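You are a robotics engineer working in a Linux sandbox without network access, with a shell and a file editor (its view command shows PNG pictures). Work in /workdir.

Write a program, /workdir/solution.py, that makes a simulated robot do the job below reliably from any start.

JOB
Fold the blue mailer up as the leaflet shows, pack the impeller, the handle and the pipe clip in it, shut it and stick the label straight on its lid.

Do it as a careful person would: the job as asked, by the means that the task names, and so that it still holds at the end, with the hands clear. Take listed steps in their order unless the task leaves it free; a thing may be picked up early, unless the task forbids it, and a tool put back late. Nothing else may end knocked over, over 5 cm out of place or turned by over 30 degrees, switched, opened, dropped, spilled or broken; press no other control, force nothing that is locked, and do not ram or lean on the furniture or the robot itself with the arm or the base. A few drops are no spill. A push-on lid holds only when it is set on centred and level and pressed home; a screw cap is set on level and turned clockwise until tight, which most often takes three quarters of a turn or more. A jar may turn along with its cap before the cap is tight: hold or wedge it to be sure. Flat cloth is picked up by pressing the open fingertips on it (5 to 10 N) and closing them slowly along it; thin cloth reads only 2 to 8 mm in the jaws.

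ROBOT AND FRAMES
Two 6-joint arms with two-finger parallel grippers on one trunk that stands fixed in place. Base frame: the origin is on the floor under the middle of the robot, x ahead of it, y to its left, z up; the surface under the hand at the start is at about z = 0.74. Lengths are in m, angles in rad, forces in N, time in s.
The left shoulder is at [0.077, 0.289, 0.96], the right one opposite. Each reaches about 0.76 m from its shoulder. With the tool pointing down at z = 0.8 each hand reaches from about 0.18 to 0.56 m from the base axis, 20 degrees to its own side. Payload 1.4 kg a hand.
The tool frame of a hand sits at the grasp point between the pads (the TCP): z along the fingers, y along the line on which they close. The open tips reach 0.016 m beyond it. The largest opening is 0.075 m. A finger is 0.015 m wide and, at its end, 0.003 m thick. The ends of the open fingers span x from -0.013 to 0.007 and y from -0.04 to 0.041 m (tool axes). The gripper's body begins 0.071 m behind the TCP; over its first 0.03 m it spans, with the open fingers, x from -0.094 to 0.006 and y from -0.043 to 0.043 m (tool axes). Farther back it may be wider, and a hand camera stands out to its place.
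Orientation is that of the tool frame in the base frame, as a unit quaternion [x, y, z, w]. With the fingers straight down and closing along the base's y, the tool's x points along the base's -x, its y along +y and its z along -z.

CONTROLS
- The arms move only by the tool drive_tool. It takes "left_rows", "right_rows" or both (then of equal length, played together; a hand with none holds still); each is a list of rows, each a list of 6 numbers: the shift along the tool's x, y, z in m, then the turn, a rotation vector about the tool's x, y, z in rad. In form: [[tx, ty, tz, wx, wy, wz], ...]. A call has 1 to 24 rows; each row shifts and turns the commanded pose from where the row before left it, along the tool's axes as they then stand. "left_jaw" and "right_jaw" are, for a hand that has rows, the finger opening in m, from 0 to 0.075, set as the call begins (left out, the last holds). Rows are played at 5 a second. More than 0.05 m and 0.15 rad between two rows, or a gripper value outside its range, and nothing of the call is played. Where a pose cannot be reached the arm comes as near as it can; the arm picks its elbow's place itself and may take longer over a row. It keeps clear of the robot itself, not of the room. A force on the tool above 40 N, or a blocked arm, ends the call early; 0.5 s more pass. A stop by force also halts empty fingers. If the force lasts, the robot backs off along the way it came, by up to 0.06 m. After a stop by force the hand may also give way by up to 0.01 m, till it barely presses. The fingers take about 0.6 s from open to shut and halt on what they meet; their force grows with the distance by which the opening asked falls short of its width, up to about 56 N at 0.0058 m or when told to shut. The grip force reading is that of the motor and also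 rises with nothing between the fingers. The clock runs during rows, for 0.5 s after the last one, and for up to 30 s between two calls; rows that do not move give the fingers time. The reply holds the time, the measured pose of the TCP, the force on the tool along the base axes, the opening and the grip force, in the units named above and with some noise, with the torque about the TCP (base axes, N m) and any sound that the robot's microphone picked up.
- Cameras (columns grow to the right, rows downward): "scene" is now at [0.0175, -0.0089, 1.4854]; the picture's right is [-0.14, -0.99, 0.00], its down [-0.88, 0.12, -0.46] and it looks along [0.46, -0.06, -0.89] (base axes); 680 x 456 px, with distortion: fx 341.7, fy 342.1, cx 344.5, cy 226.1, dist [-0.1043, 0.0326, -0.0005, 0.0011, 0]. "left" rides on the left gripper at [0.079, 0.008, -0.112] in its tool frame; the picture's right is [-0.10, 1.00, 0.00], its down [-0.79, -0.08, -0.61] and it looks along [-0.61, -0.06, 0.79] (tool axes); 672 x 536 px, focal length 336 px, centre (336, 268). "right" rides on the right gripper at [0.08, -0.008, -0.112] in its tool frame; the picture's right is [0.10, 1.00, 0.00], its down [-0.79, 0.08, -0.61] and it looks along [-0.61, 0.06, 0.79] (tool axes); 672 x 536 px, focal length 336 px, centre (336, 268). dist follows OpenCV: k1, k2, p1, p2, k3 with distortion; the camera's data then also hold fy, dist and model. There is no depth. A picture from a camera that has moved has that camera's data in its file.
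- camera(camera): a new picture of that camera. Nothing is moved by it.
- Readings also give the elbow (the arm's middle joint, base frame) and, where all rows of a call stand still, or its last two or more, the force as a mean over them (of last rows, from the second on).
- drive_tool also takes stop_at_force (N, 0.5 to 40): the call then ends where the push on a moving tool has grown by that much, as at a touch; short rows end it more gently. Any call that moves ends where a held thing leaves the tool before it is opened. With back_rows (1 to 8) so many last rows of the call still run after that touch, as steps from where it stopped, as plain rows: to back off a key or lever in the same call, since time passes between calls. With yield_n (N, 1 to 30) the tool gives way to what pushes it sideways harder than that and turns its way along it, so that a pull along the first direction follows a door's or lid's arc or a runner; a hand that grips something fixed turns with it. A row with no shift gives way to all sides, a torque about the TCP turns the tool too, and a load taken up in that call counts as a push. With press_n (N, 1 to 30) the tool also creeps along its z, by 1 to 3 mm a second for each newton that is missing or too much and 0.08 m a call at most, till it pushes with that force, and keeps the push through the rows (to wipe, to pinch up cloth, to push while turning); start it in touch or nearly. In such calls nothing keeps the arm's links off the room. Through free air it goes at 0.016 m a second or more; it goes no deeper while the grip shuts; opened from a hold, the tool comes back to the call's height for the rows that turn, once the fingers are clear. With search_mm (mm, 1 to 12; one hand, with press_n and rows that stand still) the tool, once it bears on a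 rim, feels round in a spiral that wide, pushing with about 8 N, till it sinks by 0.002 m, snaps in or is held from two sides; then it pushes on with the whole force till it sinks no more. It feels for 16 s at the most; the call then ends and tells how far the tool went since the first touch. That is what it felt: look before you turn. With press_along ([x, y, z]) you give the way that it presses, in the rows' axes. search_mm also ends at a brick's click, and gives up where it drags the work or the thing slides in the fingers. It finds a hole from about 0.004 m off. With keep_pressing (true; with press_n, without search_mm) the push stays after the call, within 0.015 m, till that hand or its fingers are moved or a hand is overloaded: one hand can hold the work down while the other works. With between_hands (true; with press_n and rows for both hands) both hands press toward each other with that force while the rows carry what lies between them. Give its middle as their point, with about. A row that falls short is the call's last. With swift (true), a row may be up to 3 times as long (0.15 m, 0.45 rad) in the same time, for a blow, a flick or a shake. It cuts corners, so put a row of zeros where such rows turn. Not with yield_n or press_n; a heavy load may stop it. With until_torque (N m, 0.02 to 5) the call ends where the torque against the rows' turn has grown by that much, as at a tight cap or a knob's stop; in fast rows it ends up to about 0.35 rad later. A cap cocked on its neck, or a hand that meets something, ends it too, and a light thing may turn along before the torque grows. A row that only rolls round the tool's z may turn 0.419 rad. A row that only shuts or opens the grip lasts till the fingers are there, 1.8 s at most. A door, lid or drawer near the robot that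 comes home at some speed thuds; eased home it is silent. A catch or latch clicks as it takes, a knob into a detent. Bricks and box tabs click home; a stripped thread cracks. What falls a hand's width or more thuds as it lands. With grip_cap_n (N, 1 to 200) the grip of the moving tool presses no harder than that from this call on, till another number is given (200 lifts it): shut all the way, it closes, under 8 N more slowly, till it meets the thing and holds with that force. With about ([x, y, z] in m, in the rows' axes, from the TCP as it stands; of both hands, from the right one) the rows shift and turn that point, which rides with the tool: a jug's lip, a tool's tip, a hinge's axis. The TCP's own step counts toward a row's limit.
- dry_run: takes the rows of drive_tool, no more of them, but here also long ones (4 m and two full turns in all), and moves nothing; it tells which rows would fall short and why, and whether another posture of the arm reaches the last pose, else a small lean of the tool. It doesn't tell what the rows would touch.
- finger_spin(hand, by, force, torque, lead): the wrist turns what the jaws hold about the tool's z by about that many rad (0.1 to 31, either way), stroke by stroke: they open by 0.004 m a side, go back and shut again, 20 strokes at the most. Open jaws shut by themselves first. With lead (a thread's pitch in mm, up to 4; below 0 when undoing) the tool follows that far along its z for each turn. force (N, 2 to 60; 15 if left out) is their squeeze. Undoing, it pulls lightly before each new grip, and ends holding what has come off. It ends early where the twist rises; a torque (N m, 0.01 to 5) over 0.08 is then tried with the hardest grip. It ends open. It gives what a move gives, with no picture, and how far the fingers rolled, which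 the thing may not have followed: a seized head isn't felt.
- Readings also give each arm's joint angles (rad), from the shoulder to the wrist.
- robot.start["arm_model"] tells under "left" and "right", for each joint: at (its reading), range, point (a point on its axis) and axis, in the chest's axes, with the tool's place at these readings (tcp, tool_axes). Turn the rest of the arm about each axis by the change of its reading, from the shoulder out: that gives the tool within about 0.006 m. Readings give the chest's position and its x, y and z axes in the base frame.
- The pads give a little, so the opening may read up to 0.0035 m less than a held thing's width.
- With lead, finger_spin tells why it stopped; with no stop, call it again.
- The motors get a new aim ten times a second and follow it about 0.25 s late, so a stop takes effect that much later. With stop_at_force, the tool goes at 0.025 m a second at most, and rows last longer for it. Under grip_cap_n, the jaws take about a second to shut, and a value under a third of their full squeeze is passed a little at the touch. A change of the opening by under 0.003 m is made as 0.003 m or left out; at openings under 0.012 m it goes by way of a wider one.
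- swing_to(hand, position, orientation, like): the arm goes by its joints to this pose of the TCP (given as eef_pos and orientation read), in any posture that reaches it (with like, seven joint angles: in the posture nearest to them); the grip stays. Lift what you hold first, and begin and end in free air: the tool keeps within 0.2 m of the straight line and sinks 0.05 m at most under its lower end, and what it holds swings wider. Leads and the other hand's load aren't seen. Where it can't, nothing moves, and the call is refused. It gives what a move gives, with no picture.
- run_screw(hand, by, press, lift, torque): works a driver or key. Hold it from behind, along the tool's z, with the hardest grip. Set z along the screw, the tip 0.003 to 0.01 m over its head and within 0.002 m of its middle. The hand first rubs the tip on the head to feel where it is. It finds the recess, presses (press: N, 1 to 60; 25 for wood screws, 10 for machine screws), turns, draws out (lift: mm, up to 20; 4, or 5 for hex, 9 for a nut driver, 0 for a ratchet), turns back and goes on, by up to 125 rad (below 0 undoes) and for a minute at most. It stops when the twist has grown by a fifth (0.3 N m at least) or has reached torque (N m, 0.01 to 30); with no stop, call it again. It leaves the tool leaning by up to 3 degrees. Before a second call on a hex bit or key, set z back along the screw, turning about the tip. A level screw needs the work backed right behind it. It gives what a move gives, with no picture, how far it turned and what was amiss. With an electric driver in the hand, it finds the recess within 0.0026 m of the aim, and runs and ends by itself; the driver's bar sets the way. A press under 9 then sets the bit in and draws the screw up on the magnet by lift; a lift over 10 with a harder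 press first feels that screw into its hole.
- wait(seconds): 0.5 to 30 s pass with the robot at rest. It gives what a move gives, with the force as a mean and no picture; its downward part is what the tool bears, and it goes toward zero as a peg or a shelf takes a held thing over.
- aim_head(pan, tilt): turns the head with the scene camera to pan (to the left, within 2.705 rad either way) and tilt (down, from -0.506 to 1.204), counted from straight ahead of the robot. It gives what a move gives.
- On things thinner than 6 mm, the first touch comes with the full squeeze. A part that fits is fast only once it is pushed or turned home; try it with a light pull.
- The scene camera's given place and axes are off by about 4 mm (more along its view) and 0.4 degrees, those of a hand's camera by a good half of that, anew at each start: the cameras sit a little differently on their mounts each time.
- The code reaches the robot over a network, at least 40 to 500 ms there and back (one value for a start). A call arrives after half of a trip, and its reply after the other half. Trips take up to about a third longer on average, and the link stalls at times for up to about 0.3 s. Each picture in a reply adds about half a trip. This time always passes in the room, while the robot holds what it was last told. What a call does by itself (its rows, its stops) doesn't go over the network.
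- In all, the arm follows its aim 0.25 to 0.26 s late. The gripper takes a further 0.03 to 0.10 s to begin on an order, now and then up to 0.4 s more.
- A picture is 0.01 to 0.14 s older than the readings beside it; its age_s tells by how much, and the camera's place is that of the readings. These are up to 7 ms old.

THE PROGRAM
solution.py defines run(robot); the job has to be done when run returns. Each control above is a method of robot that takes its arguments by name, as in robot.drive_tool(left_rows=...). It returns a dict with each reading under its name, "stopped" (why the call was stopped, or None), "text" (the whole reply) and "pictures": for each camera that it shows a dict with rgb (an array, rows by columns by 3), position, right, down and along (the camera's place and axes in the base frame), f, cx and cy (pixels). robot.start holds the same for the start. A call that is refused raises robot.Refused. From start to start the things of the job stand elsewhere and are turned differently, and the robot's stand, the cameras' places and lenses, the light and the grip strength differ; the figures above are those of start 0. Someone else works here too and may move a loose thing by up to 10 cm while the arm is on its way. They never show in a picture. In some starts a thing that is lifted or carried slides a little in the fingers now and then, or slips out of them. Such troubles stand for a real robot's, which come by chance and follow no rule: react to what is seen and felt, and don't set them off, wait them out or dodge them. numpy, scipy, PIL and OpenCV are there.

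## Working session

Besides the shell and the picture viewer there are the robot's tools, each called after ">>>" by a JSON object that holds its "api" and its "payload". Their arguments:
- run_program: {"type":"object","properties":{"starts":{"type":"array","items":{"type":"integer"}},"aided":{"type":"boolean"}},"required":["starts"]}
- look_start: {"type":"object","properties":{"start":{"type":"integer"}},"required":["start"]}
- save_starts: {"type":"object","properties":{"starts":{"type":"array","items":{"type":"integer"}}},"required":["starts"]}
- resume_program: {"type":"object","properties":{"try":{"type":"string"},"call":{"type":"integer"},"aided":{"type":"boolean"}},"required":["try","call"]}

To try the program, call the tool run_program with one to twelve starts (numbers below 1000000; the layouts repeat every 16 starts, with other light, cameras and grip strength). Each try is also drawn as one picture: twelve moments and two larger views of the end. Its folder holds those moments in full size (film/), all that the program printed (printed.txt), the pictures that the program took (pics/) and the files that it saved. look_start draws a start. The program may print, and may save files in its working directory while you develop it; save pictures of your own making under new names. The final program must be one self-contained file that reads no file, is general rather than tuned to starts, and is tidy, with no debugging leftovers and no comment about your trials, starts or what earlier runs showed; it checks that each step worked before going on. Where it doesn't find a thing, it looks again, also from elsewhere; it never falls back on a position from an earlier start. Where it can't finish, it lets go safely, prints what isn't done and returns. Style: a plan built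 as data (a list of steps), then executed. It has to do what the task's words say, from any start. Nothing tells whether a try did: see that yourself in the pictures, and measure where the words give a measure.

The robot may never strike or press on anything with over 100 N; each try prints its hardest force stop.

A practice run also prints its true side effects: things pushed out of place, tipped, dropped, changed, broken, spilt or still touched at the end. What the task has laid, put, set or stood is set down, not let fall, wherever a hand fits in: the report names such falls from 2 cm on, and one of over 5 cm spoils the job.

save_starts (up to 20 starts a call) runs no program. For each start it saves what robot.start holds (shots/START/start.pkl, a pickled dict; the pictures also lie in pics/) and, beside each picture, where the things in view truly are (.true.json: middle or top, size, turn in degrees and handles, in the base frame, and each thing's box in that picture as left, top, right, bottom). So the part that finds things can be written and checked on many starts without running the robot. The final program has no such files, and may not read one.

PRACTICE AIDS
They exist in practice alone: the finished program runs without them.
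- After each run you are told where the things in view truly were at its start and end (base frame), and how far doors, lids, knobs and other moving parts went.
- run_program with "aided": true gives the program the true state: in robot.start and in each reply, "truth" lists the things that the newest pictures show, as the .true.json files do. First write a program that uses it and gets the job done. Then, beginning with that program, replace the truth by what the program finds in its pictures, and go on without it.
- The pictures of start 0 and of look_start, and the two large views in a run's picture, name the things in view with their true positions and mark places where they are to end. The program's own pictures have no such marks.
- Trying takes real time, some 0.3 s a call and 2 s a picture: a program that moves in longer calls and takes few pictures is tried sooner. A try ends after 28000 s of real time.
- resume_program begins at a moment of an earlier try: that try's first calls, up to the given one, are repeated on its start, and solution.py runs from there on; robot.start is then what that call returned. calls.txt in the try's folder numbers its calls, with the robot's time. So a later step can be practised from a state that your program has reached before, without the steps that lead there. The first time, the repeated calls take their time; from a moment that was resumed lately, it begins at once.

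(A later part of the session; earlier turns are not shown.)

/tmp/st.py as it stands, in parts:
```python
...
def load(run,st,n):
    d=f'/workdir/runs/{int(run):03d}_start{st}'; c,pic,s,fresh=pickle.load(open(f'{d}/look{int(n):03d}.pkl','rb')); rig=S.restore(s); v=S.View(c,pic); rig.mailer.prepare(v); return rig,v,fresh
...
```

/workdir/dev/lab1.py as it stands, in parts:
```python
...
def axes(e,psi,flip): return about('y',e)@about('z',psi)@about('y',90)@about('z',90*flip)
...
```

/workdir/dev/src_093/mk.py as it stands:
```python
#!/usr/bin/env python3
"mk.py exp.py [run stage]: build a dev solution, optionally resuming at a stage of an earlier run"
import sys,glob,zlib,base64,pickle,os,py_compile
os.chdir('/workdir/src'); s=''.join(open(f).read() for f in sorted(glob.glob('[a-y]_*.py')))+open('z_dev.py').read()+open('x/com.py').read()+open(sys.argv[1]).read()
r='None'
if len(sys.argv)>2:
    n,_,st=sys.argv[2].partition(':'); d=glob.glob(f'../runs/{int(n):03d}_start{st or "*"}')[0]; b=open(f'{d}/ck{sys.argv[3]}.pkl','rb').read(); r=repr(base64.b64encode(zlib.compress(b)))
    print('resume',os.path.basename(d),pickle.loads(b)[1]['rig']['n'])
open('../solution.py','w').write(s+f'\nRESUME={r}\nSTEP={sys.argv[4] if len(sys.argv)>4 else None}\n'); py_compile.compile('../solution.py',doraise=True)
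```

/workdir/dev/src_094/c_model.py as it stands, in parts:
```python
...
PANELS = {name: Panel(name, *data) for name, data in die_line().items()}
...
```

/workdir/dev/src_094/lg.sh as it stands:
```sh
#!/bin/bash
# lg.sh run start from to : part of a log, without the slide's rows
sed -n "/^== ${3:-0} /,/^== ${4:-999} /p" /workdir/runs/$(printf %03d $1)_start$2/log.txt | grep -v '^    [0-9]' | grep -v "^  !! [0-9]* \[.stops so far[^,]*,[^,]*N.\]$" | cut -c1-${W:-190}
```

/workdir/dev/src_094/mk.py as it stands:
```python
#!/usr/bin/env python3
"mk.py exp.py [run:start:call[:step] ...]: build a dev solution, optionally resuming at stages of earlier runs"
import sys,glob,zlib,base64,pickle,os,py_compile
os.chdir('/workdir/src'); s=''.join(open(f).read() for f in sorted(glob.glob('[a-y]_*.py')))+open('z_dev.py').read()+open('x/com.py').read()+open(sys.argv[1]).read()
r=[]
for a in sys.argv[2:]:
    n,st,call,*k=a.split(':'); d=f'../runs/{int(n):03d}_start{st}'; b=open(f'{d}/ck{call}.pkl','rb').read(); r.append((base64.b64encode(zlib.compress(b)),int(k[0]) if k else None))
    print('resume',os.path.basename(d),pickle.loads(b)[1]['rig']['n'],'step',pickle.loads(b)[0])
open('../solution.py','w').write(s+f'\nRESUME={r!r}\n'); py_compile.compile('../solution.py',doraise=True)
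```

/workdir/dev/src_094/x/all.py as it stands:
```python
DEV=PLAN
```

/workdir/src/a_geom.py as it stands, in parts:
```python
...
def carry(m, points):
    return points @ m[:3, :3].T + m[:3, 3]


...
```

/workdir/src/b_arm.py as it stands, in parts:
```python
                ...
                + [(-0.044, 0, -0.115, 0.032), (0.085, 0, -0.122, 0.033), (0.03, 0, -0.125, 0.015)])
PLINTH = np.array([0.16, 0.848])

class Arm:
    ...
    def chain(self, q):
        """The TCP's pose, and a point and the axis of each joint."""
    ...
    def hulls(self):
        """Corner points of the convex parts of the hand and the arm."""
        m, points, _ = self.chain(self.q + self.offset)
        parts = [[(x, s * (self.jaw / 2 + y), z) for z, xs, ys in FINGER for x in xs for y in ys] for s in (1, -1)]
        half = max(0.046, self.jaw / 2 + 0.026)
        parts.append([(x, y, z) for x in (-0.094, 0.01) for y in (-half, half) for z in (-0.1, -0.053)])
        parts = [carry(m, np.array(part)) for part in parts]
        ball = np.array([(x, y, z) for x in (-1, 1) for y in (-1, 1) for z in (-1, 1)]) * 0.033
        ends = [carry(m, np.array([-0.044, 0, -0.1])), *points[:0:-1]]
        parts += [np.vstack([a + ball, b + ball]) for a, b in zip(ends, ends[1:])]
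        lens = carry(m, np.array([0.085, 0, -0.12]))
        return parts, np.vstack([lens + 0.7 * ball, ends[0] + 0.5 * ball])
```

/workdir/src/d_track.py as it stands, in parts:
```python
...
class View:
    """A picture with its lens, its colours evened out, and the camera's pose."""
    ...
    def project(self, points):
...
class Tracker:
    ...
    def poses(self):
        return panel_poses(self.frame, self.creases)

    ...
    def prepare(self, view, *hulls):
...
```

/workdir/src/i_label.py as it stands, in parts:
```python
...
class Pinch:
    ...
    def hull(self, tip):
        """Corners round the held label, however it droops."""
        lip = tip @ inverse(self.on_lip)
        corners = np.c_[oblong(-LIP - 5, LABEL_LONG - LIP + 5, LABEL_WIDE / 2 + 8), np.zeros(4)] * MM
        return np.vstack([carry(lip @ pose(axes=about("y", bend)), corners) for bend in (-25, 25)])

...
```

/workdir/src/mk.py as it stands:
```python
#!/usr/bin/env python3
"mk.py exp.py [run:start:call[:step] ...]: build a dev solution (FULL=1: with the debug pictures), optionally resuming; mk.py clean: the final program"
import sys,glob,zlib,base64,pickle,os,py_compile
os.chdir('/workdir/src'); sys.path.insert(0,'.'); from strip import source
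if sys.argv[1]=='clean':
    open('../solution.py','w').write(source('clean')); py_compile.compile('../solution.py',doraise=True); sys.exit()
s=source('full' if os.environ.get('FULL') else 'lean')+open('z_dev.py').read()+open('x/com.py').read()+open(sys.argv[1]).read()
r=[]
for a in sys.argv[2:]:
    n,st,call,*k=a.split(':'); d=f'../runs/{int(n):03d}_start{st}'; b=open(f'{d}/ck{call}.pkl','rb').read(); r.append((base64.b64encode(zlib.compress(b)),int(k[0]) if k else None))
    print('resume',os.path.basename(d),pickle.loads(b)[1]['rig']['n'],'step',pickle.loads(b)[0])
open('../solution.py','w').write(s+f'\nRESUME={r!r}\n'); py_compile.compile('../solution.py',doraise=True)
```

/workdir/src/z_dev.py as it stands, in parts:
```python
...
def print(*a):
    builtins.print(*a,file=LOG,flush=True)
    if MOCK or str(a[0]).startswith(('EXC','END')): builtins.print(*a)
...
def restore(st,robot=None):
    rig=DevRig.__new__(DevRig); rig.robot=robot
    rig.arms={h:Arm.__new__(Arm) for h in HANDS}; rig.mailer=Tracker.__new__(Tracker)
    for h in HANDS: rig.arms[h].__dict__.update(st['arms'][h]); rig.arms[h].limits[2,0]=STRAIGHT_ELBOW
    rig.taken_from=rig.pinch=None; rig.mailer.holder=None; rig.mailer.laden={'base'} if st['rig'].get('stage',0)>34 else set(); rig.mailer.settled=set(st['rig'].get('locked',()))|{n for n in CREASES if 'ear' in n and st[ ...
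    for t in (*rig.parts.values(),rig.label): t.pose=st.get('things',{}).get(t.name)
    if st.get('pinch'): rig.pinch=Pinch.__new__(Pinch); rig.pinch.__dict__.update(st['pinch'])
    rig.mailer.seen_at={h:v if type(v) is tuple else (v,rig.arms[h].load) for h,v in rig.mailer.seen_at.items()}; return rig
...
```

View /tmp/m.png

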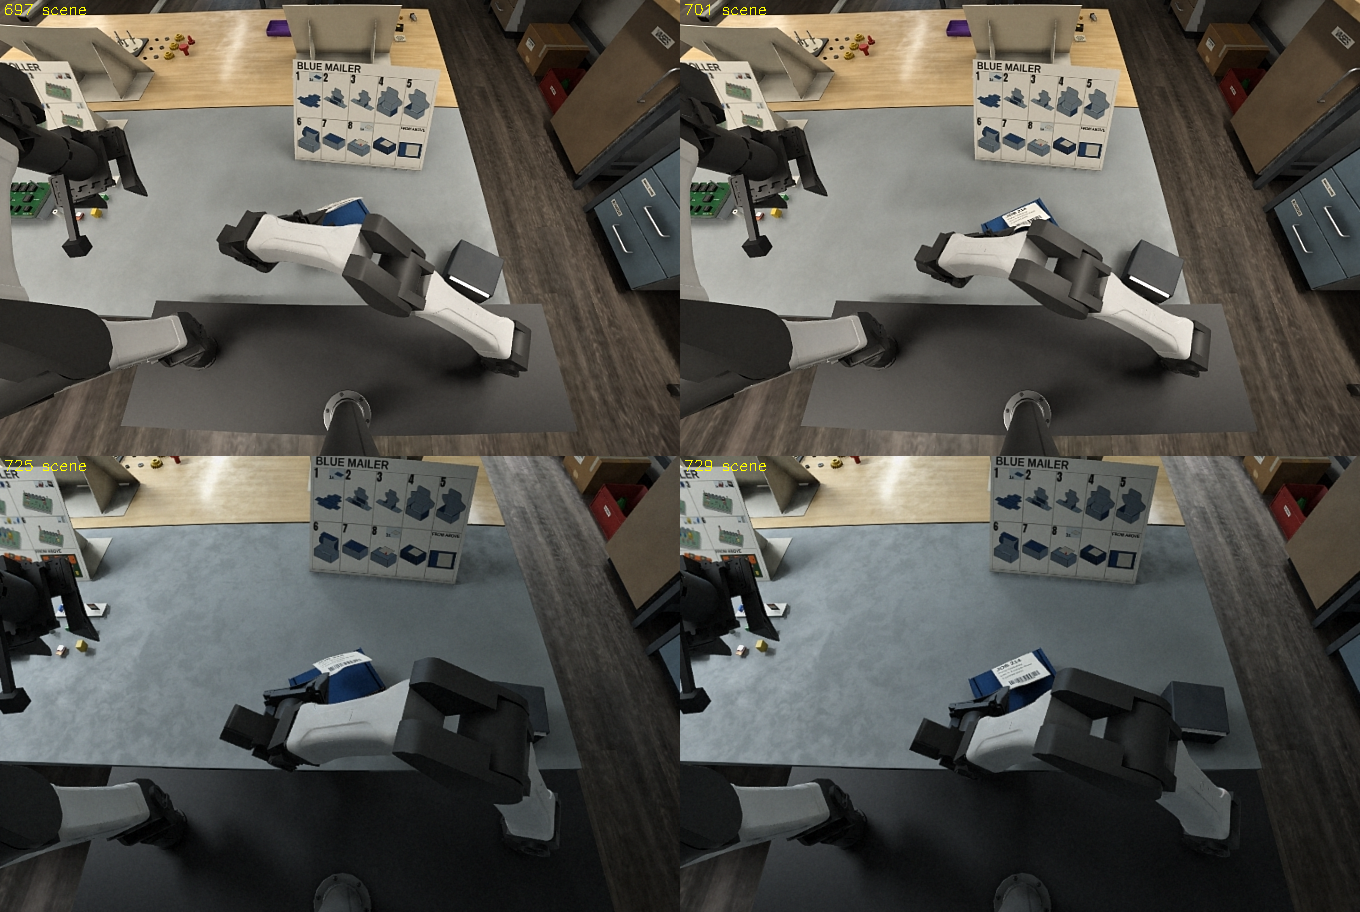

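```bash
cd /workdir/src; cat > /tmp/ev.py <<'EOF'
import sys,glob,pickle,cv2,numpy as np
sys.path.insert(0,'/workdir'); import solution as S
ims=[]
for a in sys.argv[1:]:
    r,st,n=a.split(':'); c,pic,s,fresh=pickle.load(open(f'/workdir/runs/{int(r):03d}_start{st}/look{int(n):03d}.pkl','rb')); rig=S.restore(s); k=rig.mailer
    v=S.View(c,pic); h=[rig.pinch.hull(rig.arms['right'].tip)] if rig.pinch else []; k.prepare(v,*h)
    im=np.clip(np.asarray(pic['rgb'])[:,:,::-1]*1.5,0,255).astype(np.uint8); sc=2
    im=cv2.resize(im,None,fx=sc,fy=sc,interpolation=cv2.INTER_CUBIC)
    cv2.drawContours(im,[x*sc for x in cv2.findContours(v.hidden,cv2.RETR_LIST,cv2.CHAIN_APPROX_NONE)[0]],-1,(0,255,255),1)
    for nme,m in k.poses.items(): cv2.polylines(im,[(v.project(S.carry(m,S.PANELS[nme].corners))*sc).astype(np.int32)],True,(0,0,255),1)
    for arm in rig.arms.values():
        _,P,A=arm.chain(arm.q+arm.offset)
        for p in v.project(P): cv2.circle(im,tuple(map(int,p*sc)),4,(0,255,0),-1)
    ims.append(im[260:800,380:1160] if c=='scene' else cv2.resize(im,(780,540)))
while len(ims)%2: ims.append(ims[0]*0)
cv2.imwrite('/tmp/m.png',np.vstack([np.hstack(ims[i:i+2]) for i in range(0,len(ims),2)]))
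EOF
python3 /tmp/ev.py 103:139:697 103:139:701 103:146:725 103:146:729
```

```text
(no output)
```

View /tmp/m.png

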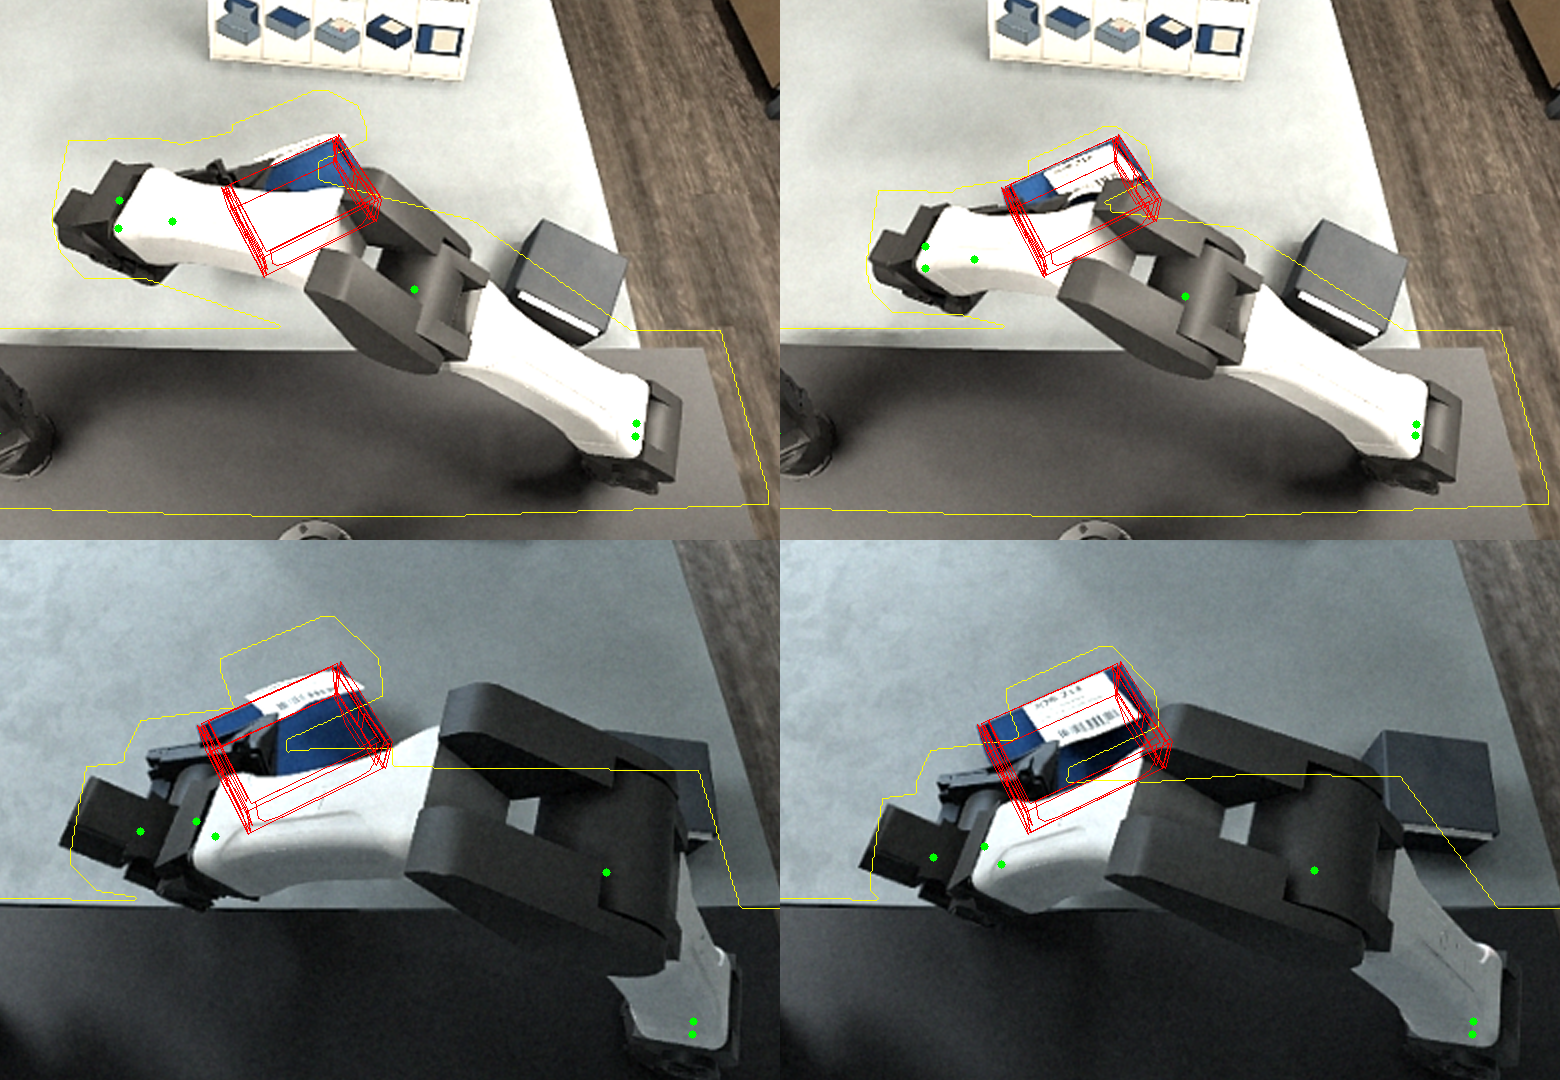

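```bash
cd /workdir/src; python3 - <<'EOF'
import sys; sys.path.insert(0,'/tmp'); from ed import sub
sub('b_arm.py','''        m, points, _ = self.chain(self.q + self.offset)
        parts = [[(x''','''        m, points, axes = self.chain(self.q + self.offset)
        parts = [[(x''')
sub('b_arm.py','''        lens = carry(m''','''        forearm = points[3] - points[2]
        crook = points[2] + np.outer((0, 0.3), forearm) + np.outer((0, CROOK), np.cross(axes[2], forearm))
        bracket = np.vstack([crook + axes[2] * side for side in (0.012, -0.012)])
        parts.append(np.vstack([point + ball for point in (*bracket, points[3])]))
        lens = carry(m''')
sub('b_arm.py','PLINTH = ','CROOK = -0.17\nPLINTH = ')
EOF
./mk.py x/all.py; python3 /tmp/ev.py 103:139:697 103:139:701 103:146:725 103:146:729
```

```text
(no output)
```

View /tmp/m.png

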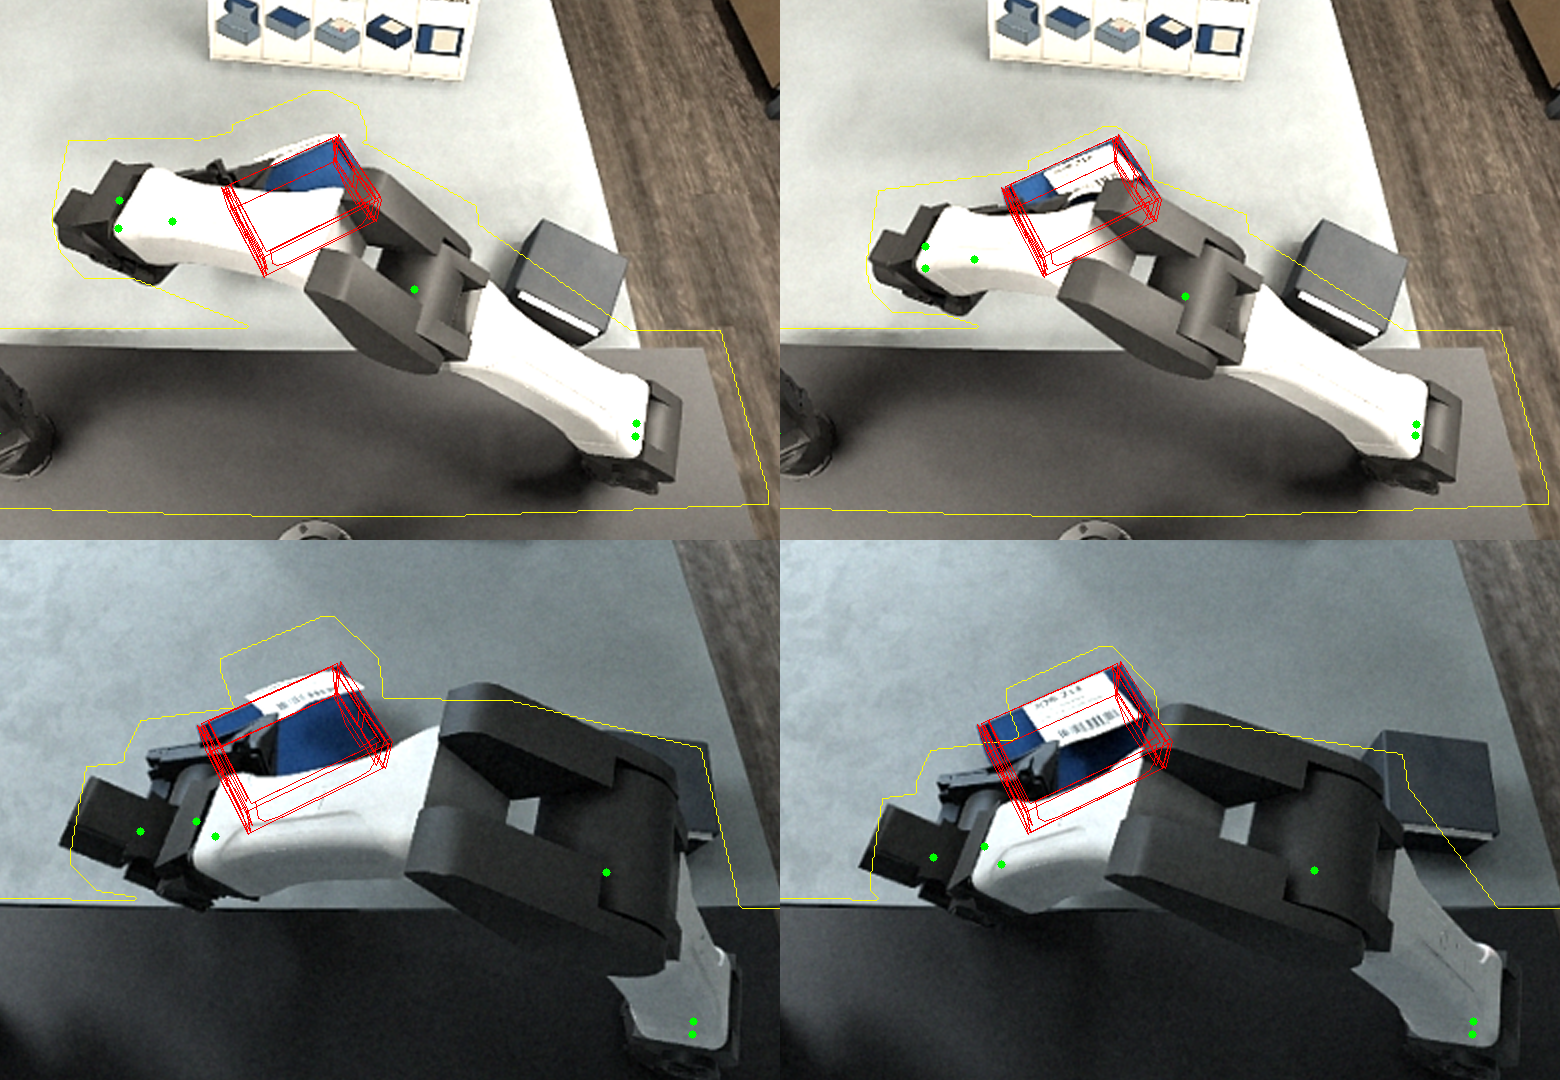

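```bash
cd /workdir/src; cat > /tmp/tri.py <<'EOF'
import sys,pickle,numpy as np
sys.path.insert(0,'/workdir'); import solution as S
from scipy.optimize import least_squares
obs={'146:725':[(447,688-540),(404,872-540)],'146:729':[(380,706-540),(323,875-540)],'139:697':[(352,170),(304,290)],'139:701':[(325,180),(277,297)]}
D=[]
for a,px in obs.items():
    st,n=a.split(':'); c,pic,s,fresh=pickle.load(open(f'/workdir/runs/103_start{st}/look{int(n):03d}.pkl','rb')); rig=S.restore(s); k=rig.mailer
    v=S.View(c,pic); k.prepare(v); arm=rig.arms['right']; _,P,A=arm.chain(arm.q+arm.offset); d=P[3]-P[2]; print(np.linalg.norm(d),d@A[2]); d/=np.linalg.norm(d)
    D.append((v,P[2],np.array([d,np.cross(A[2],d),A[2]]),(np.array(px)+(380,260))/2))
np.set_printoptions(precision=3)
for j in (0,1):
    r=least_squares(lambda x:np.concatenate([v.project((p+x@B)[None])[0]-px[j] for v,p,B,px in D]),np.zeros(3)); print(r.x,r.fun)
for h in S.HANDS:
    arm=rig.arms[h]; _,P,A=arm.chain(arm.q); print(h,np.cross(A[2],P[3]-P[2]))
EOF
python3 /tmp/tri.py
```

```text
0.25224365205094856 -1.6799276554429828e-06
0.25224365205094856 -1.6799276554148963e-06
0.25224333489707895 2.688998910958968e-05
0.2522433348970789 2.688998910950572e-05
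[ 0.052 -0.084 -0.044] [ 4.211  2.992 -2.277  5.483  1.851 -7.542 -2.252 -3.683]
[ 0.051 -0.085  0.045] [ 1.036  2.8   -0.732  3.343  2.14  -5.561 -1.39  -2.866]
left [ 0.079  0.044 -0.235]
right [-0.031 -0.089 -0.234]
```

```bash
cd /workdir/src; python3 - <<'EOF'
import sys; sys.path.insert(0,'/tmp'); from ed import sub
sub('b_arm.py','''        forearm = points[3] - points[2]
        crook = points[2] + np.outer((0, 0.3), forearm) + np.outer((0, CROOK), np.cross(axes[2], forearm))
        bracket = np.vstack([crook + axes[2] * side for side in (0.012, -0.012)])
        parts.append(np.vstack([point + ball for point in (*bracket, points[3])]))
''','''        along = (points[3] - points[2]) / np.linalg.norm(points[3] - points[2])
        parts.append(np.vstack([points[2] + ELBOW @ [along, np.cross(axes[2], along), axes[2]], points[3] + ball]))
''')
sub('b_arm.py','CROOK = -0.17\n','ELBOW = np.array([(x, y, z) for x, y in ((-0.035, 0), (0.05, -0.09), (0.1, -0.07), (0.06, 0.02)) for z in (-0.048, 0.048)])\n')
EOF
./mk.py x/all.py; python3 /tmp/ev.py 103:139:697 103:139:701 103:146:725 103:146:729;  W=200 ./lg.sh 103 143 51 | head -40; echo; W=200 ./lg.sh 103 147 51 52| head -44
```

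```text
== 51 take_label @836 t=1743 r-res [-19.1 -30.6  53.8 -37.2  -8.2 -24.2]
back #839 box(370,6,22) e(4,9,3) 
pinch 7.5 corner 1 rise 45 30 z [10.  0.  0.] x [ 0. 10. -0.] #840 
  label 0.99 [ 0.3 11.4 -3.7] [ 0.4 -0.6 -0.4] #842 
  label 0.97 [-2.4 -1.9  0.6] [-0.  -0.2 -0.2] #845 
peel [ 0.5  4.2 13.9] L[ -95. -286.   75.] yaw-14 t0 z[0.814, 0.816] f[0.426, -0.289, 0.777] #850 r:[-113.3 -231.7  103.6] F[-2  2  1] j0.0/40 
peel [ 0.4  4.3 15.5] L[ -95. -286.   75.] yaw-14 t0 z[0.814, 0.816] f[0.426, -0.289, 0.777] #851 r:[-115.2 -237.4  123.2] F[ 1  1 -3] j0.0/40 
peel [-3.5  1.7  8.3] L[ -95. -286.   75.] yaw-14 t0 z[0.814, 0.816] f[0.426, -0.289, 0.777] #852 r:[-121.8 -244.4  139.5] F[ 0  0 -3] j0.0/41 
peel [-5.9  0.7  1.8] L[ -95. -286.   75.] yaw-14 t0 z[0.814, 0.816] f[0.426, -0.289, 0.777] #853 r:[-125.6 -247.1  166. ] F[-1 -1 -3] j0.0/41 
  label 1.00 [0.9 1.4 0. ] [-0.1  0.3  0.2] #854 
EXC 51 @854 the label has stayed on its feeder ['take_label']
Trouble in laying the label on the lid: the label has stayed on its feeder.
stock front89/? back90/? lid95/? tuck86/? lo89/89.6 lt89/92.8 li89/86.6 lfe89/? lbe89/? lw92/92.0 ro90/? rt90/? ri90/? rfe89/? rbe89/? rw95/? #868 box(370,6,22) e(7,5,2) 
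== 51 take_label @868 t=1809 r-res [-22.3 -31.   66.3 -38.4 -29.7  -4.8]
back #871 
pinch 7.5 corner 1 rise 45 30 z [10.  0.  0.] x [ 0. 10. -0.] #872 
  label 0.99 [-2.5  9.1 -4.4] [ 0.2 -0.5 -0.8] #874 
  label 1.00 [-1.8 -1.1  0.9] [-0.2  0.   0.1] #877 
peel [-5.4  5.7  8.8] L[ -95. -286.   75.] yaw-14 t0 z[0.814, 0.816] f[0.426, -0.289, 0.777] #882 r:[-118.7 -225.7   97.8] F[0 2 1] j0.0/44 
peel [ 1.1  4.5 16.8] L[ -95. -286.   75.] yaw-14 t0 z[0.814, 0.816] f[0.426, -0.289, 0.777] #883 r:[-114.9 -235.2  123.8] F[ 0  1 -3] j0.0/44 
peel [-2.2  1.8  8.1] L[ -95. -286.   75.] yaw-14 t0 z[0.814, 0.816] f[0.426, -0.289, 0.777] #884 r:[-120.9 -242.6  138.5] F[-1 -1 -2] j0.0/45 
peel [-5.3  1.2  2.9] L[ -95. -286.   75.] yaw-14 t0 z[0.814, 0.816] f[0.426, -0.289, 0.777] #885 r:[-124.8 -244.5  166.4] F[ 0  0 -2] j0.0/45 
  label 1.00 [ 0.4  0.5 -0.3] [ 0.1  0.3 -0.1] #886 
EXC 51 @886 the label has stayed on its feeder ['take_label']
Trouble in laying the label on the lid: the label has stayed on its feeder.
stock front89/? back90/? lid98/? tuck84/? lo89/89.6 lt89/92.8 li89/86.6 lfe89/? lbe89/? lw92/92.0 ro90/? rt90/? ri90/? rfe89/? rbe89/? rw95/? #900 
== 51 take_label @900 t=1875 r-res [-18.8 -38.5  66.4 -38.6 -30.4   4.3]
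back #903 
pinch 7.5 corner 1 rise 45 30 z [10.  0.  0.] x [ 0. 10. -0.] #904 
  label 1.00 [-2.4  8.9 -3.9] [ 0.1 -0.4 -0.7] #906 
  label 0.99 [-1.4 -0.9  0.3] [-0.3 -0.2  0.1] #909 
peel [-4.3  5.3  9.5] L[ -95. -286.   75.] yaw-14 t0 z[0.814, 0.816] f[0.426, -0.289, 0.777] #914 r:[-117.6 -226.6   98.3] F[ 0  2 -1] j0.0/40 
peel [-0.1  4.4 15.3] L[ -95. -286.   75.] yaw-14 t0 z[0.814, 0.816] f[0.426, -0.289, 0.777] #915 r:[-115.7 -234.9  122.2] F[ 1  1 -3] j0.0/41 
peel [-4.1  3.8  8.1] L[ -95. -286.   75.] yaw-14 t0 z[0.814, 0.816] f[0.426, -0.289, 0.777] #916 r:[-121.5 -239.9  138.5] F[ 0  1 -2] j0.0/41 
peel [-7.   3.5  2.7] L[ -95. -286.   75.] yaw-14 t0 z[0.814, 0.816] f[0.426, -0.289, 0.777] #917 r:[-125.2 -241.4  166.2] F[-1  0 -3] j0.0/40 
  label 1.00 [ 0.3  0.3 -0.7] [-0.1  0.1 -0.2] #918 
EXC 51 @918 the label has stayed on its feeder ['take_label']
Trouble in laying the label on the lid: the label has stayed on its feeder.
stock front89/? back90/? lid104/? tuck84/? lo89/89.6 lt89/92.8 li89/86.6 lfe89/? lbe89/? lw92/92.0 ro90/? rt90/? ri90/? rfe89/? rbe89/? rw95/? #932 
== 51 take_label @932 t=1941 r-res [-13.  -30.8  67.2 -40.8 -28.    5.2]

== 51 take_label @769 t=1776
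back #772 
pinch 5.3 corner -1 rise 30 30 z [ 9.7 -2.6  0. ] x [ 2.6  9.7 -0. ] #773 
  label 0.94 [-6.1 -7.8  4.9] [-0.3 -0.3 -0.5] #775 
  label 0.94 [-1.5 -1.4  0. ] [ 0.1 -0.2  0.4] #778 
peel [ 5.1  6.  11.9] L[ -65. -582.   75.] yaw10 t0 z[0.814, 0.816] f[0.618, -0.506, 0.777] #783 r:[ -84.4 -630.6  106.6] F[ 1 -4 -2] j0.0/44 
peel [ 6.8  3.7 14.2] L[ -65. -582.   75.] yaw10 t0 z[0.814, 0.816] f[0.618, -0.506, 0.777] #784 r:[ -85.  -627.5  126.9] F[ 1 -5 -2] j0.0/43 
peel [ 2.3 -0.6  3.2] L[ -65. -582.   75.] yaw10 t0 z[0.814, 0.816] f[0.618, -0.506, 0.777] #785 r:[ -92.4 -622.5  139.3] F[ 1  0 -2] j0.0/43 
peel [-0.1  0.8 -7.6] L[ -65. -582.   75.] yaw10 t0 z[0.814, 0.816] f[0.618, -0.506, 0.777] #786 r:[ -94.9 -617.   161.5] F[-1  7  0] j0.0/43 
  label 0.97 [ 0.9  1.8 -0.3] [ 0.1  0.2 -0.5] #787 
EXC 51 @787 the label has stayed on its feeder ['take_label']
Trouble in laying the label on the lid: the label has stayed on its feeder.
stock front89/? back91/? lid92/? tuck85/? lo88/89.6 lt89/88.2 li89/91.2 lfe89/? lbe89/? lw97/90.7 ro90/? rt90/? ri90/? rfe89/? rbe89/? rw95/? #801 box(391,24,25) e(-10,0,0) 
== 51 take_label @801 t=1849
back #804 
pinch 4.5 corner -1 rise 30 30 z [ 9.7 -2.6  0. ] x [ 2.6  9.7 -0. ] #805 
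  label 0.99 [-5.  -8.3 -0.6] [-0.2 -0.2 -0.7] #807 
  label 0.94 [1.7 1.2 1.4] [ 0.1 -0.   0.9] #810 
peel [ 5.5  1.8 13. ] L[ -55. -584.   75.] yaw11 t0 z[0.814, 0.816] f[0.618, -0.506, 0.777] #815 r:[ -80.9 -631.5  103.4] F[ 2 -6 -3] j0.0/43 
peel [ 6.8  0.7 15.6] L[ -55. -584.   75.] yaw11 t0 z[0.814, 0.816] f[0.618, -0.506, 0.777] #816 r:[ -81.4 -627.1  124.1] F[ 3 -5 -1] j0.0/43 
peel [1.3 3.5 0.2] L[ -55. -584.   75.] yaw11 t0 z[0.814, 0.816] f[0.618, -0.506, 0.777] #817 r:[ -86.6 -615.4  132. ] F[ 0  1 -2] j0.0/43 
peel [ 0.7  4.9 -1.3] L[ -55. -584.   75.] yaw11 t0 z[0.814, 0.816] f[0.618, -0.506, 0.777] #818 r:[ -87.3 -610.6  163.6] F[-2  7 -1] j0.0/43 
  label 0.93 [-2.4 -1.2 -2. ] [ 0.1  0.2 -0.7] #819 
EXC 51 @819 the label has stayed on its feeder ['take_label']
Trouble in laying the label on the lid: the label has stayed on its feeder.
stock front89/? back91/? lid95/? tuck83/? lo88/89.6 lt89/88.2 li89/91.2 lfe89/? lbe89/? lw97/90.7 ro90/? rt90/? ri90/? rfe89/? rbe89/? rw95/? #833 
== 51 take_label @833 t=1921
back #836 
pinch 4.6 corner -1 rise 30 30 z [ 9.7 -2.6  0. ] x [ 2.6  9.7 -0. ] #837 
  label 0.99 [-4.9 -7.9 -1.4] [-0.1 -0.1 -0.6] #839 
  label 0.94 [-2.1 -0.5 -1.4] [0.1 0.1 0.7] #842 
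peel [-0.5  5.2 10.9] L[ -54. -579.   91.] yaw11 t11 z[0.814, 0.848] f[0.618, -0.506, 0.777] #847 r:[ -88.8 -627.9   97.6] F[ 0 -4 -3] j0.0/56 
peel [ 3.  -0.1 13.7] L[ -53. -583.  102.] yaw8 t24 z[0.815, 0.869] f[0.618, -0.506, 0.777] #848 r:[ -89.1 -628.2  118.4] F[ 2 -5 -3] j0.0/56 
peel [ 0.9 -0.4  1.3] L[ -58. -574.  106.] yaw10 t33 z[0.815, 0.878] f[0.618, -0.506, 0.777] #849 r:[ -92.3 -620.7  129.5] F[ 0  1 -3] j0.0/56 
peel [-0.3  1.8 -0.1] L[ -65. -568.  139.] yaw15 t43 z[0.843, 0.914] f[0.618, -0.506, 0.777] #850 r:[ -93.1 -615.   161.1] F[-2  7  0] j0.0/56 
  label 0.03 [-3.3 -1.1 -0.4] [ 0.   0.2 -0.1] #851 
== 52 lay_label @851 t=1955
```

View /tmp/m.png

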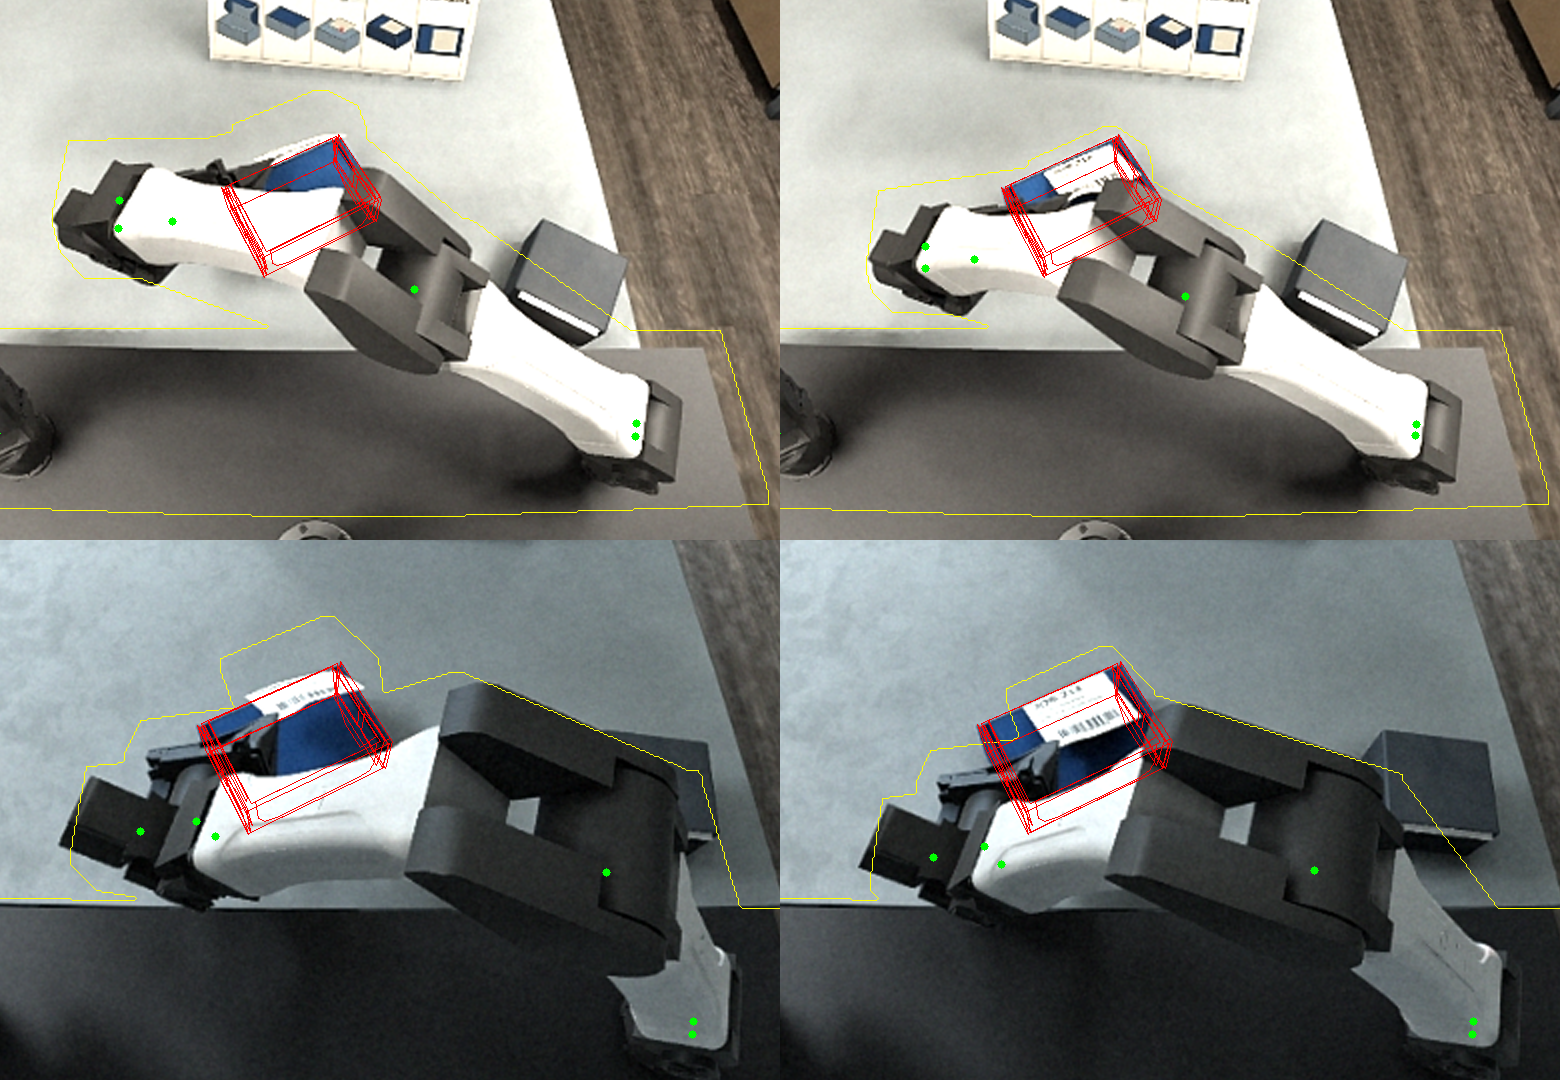

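```bash
cd /workdir/runs; grep -n "res \[" 103_start*/log.txt | cut -c1-170 | awk -F: '{c[$1]++; if (c[$1]<=4) print}' | head -60; grep -n "!!" 103_start143/log.txt | cut -c1-220| head -30; grep -n "LABEL_LONG, \|^LABEL\|OVERHANG" ../src/d_xfind.py ../src/c_model.py | head
```

```text
103_start136/log.txt:141:== 18 curl_wall left 137 18 @422 t=886 l-res [ -3.2 -46.   49.6 -14.1  18.2  -6.4]
103_start136/log.txt:143:== 19 wipe_wall left @434 t=911 l-res [  5.3 -18.5   3.7  -6.7  43.3 -10.6]
103_start136/log.txt:151:== 20 lock_wall left @441 t=924 l-res [ -9.5  15.7 -14.4 -33.2  45.5 -11.7]
103_start136/log.txt:161:== 24 fold_ear right back @454 t=947 l-res [  4.7   3.   12.9 -59.5  13.4  -7.3]
103_start137/log.txt:128:== 10 step_back @370 t=886 l-res [-39.4 -37.   12.5  -7.4 -44.3  -6.3]
103_start137/log.txt:130:== 11 move_on @373 t=889 l-res [-38.  -14.6  12.8 -28.2 -43.6 -23.9]
103_start137/log.txt:131:== 12 raise_front right @373 t=889 l-res [-38.  -14.6  12.8 -28.2 -43.6 -23.9]
103_start137/log.txt:132:== 13 hold_front right @373 t=889 l-res [-38.  -14.6  12.8 -28.2 -43.6 -23.9]
103_start138/log.txt:58:== 8 raise_back left @165 t=314 l-res [ -7.4   5.4 -23.2  42.4 -22.5 -29.6]
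103_start138/log.txt:147:== 27 wipe_wall right @442 t=919 l-res [  4.4  12.9  -5.6 -46.4  28.6 -20.3]
103_start138/log.txt:157:== 28 lock_wall right @453 t=937 l-res [  3.2  11.8  -4.1 -46.7  11.3 -31.2] r-res [-14.9  23.  -16.6 -52.5   0.1 -14.2]
103_start138/log.txt:162:== 29 let_wall_go right @457 t=946 l-res [  5.1  10.6  -3.  -47.6   4.3 -34.2]
103_start139/log.txt:50:== 8 raise_back left @148 t=307 r-res [-17.2   0.1  14.4 -45.7  -6.6  -4. ]
103_start139/log.txt:124:== 20 lock_wall left @364 t=823 l-res [-15.8  18.6 -27.  -46.9  16.7 -14.1]
103_start139/log.txt:151:== 27 wipe_wall right @439 t=998 l-res [ -2.4  -1.6 -16.8 -46.4  12.9 -17.2]
103_start139/log.txt:159:== 28 lock_wall right @446 t=1011 l-res [ -0.7  -4.9 -14.9 -51.4  -7.  -31.3] r-res [-22.2  22.5  -6.4 -47.2  11.7 -18.7]
103_start140/log.txt:132:== 20 lock_wall left @379 t=770 l-res [-10.2   9.2   1.2 -26.6  58.2 -17.8]
103_start140/log.txt:189:== 20 lock_wall left @485 t=1001 l-res [-15.8  14.5   2.3  -9.5  49.5   0.3]
103_start140/log.txt:250:== 20 lock_wall left @592 t=1234 l-res [-19.8  10.9   0.1 -14.7  50.4 -15.8]
103_start140/log.txt:315:== 20 lock_wall left @721 t=1507 l-res [-17.2  12.8  -6.1 -15.7  49.6  -2.6]
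103_start141/log.txt:127:== 18 curl_wall left 137 18 @379 t=782 l-res [ -1.1 -42.8  33.5  -7.1  18.3  -3.7]
103_start141/log.txt:137:== 20 lock_wall left @398 t=820 l-res [-14.5  11.6 -19.7 -42.3  33.4 -20.9]
103_start141/log.txt:158:== 10 step_back @441 t=917 l-res [-30.6 -36.3   3.2  -1.2 -47.2  -1.7]
103_start141/log.txt:164:== 14 right_back left @454 t=936 l-res [-27.7 -34.4   6.1  -3.3 -42.1 -19. ]
103_start142/log.txt:137:== 22 let_front_go right @386 t=794 l-res [ 14.3 -43.  -15.9 -36.3  32.7   8.1]
103_start142/log.txt:138:== 23 make_way @390 t=799 l-res [  1.3 -42.  -17.  -36.8  30.8  -0.9]
103_start142/log.txt:158:== 28 lock_wall right @455 t=935 r-res [-21.   30.5  -6.1 -57.1   8.1 -21.2]
103_start142/log.txt:221:== 49 shut_lid left @654 t=1321 r-res [  5.4   4.2  -9.7 -45.  -20.8  16. ]
103_start143/log.txt:150:== 8 raise_back left @315 t=645 r-res [ -6.5  18.5 -16.7 -43.2 -15.    1.4]
103_start143/log.txt:248:== 30 park right @590 t=1250 r-res [ -2.7 -23.8  47.4 -65.9  -9.5 -10.2]
103_start143/log.txt:249:== 31 hold_wall left @592 t=1255 r-res [-27.5 -34.9  49.  -35.5 -37.  -30.6]
103_start143/log.txt:250:== 32 carry_box left 0.425 0.06 @592 t=1255 r-res [-27.5 -34.9  49.  -35.5 -37.  -30.6]
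103_start144/log.txt:113:== 19 wipe_wall left @366 t=739 l-res [  7.7 -15.  -11.8   8.2  43.  -10.3]
103_start144/log.txt:132:== 24 fold_ear right back @389 t=778 l-res [ -4.7   9.2  -4.7 -42.3  17.5  -1.9]
103_start144/log.txt:140:== 27 wipe_wall right @439 t=888 l-res [  4.8   2.8 -21.9 -44.3  25.9 -10.6]
103_start144/log.txt:150:== 28 lock_wall right @450 t=905 l-res [  3.   -0.3 -19.2 -46.   -6.7 -29.7] r-res [-19.4  33.5 -15.2 -50.7  -0.6 -27.4]
103_start145/log.txt:117:== 19 wipe_wall left @386 t=865 l-res [  9.4 -16.9  -9.5  19.6  42.3 -14.1]
103_start145/log.txt:136:== 24 fold_ear right back @408 t=906 l-res [ -4.8  24.9   1.  -56.6   2.6 -10.6]
103_start145/log.txt:153:== 28 lock_wall right @467 t=1044 r-res [-19.9  37.6 -11.7 -62.6   1.9 -22.1]
103_start146/log.txt:66:== 8 raise_back left @171 t=317 r-res [ -9.2  20.8  -3.  -58.4 -31.1   2.5]
103_start146/log.txt:155:== 27 wipe_wall right @450 t=907 r-res [  3.5  15.5 -15.   43.9   3.   -9.5]
103_start146/log.txt:164:== 28 lock_wall right @459 t=922 r-res [-17.5  41.8 -27.3 -66.6   0.5 -19.5]
103_start146/log.txt:174:== 33 let_wall_go left @471 t=949 l-res [  0.6   9.9  -1.2 -44.4  22.7 -28.7]
103_start147/log.txt:154:== 24 fold_ear right back @450 t=1038 l-res [ -9.7  19.5  19.7 -51.7   9.3 -18.5]
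103_start147/log.txt:157:== 25 fold_ear right front @468 t=1086 l-res [ -7.3  19.1  17.2 -45.   13.  -15.7]
103_start147/log.txt:160:== 26 curl_wall right 90 15 @487 t=1132 l-res [ -7.2  19.   17.1 -43.   11.  -17.7]
103_start147/log.txt:162:== 27 wipe_wall right @499 t=1162 l-res [  2.8  17.5  -1.7 -46.7  31.9 -20.7]
184:  !! 403 ['stopped in row 2 (right hand): the held thing left the tool; the commanded pose is now the measured one']
217:  !! 511 ['heard: click, click']
238:  !! 579 ['stopped in row 3 (right hand): the held thing left the tool; the commanded pose is now the measured one']
245:  !! 586 ['heard: click, click']
../src/d_xfind.py:124:LABEL_LONG, LABEL_WIDE, OVERHANG = 91, 100, 23
../src/d_xfind.py:125:LABEL = oblong(0, LABEL_LONG, LABEL_WIDE / 2)
../src/d_xfind.py:131:    feeder, text, bar_code = oblong(OVERHANG, LABEL_LONG + 11, 60), oblong(42, 86, 32, 11), oblong(11, 25, 32, 2)
```

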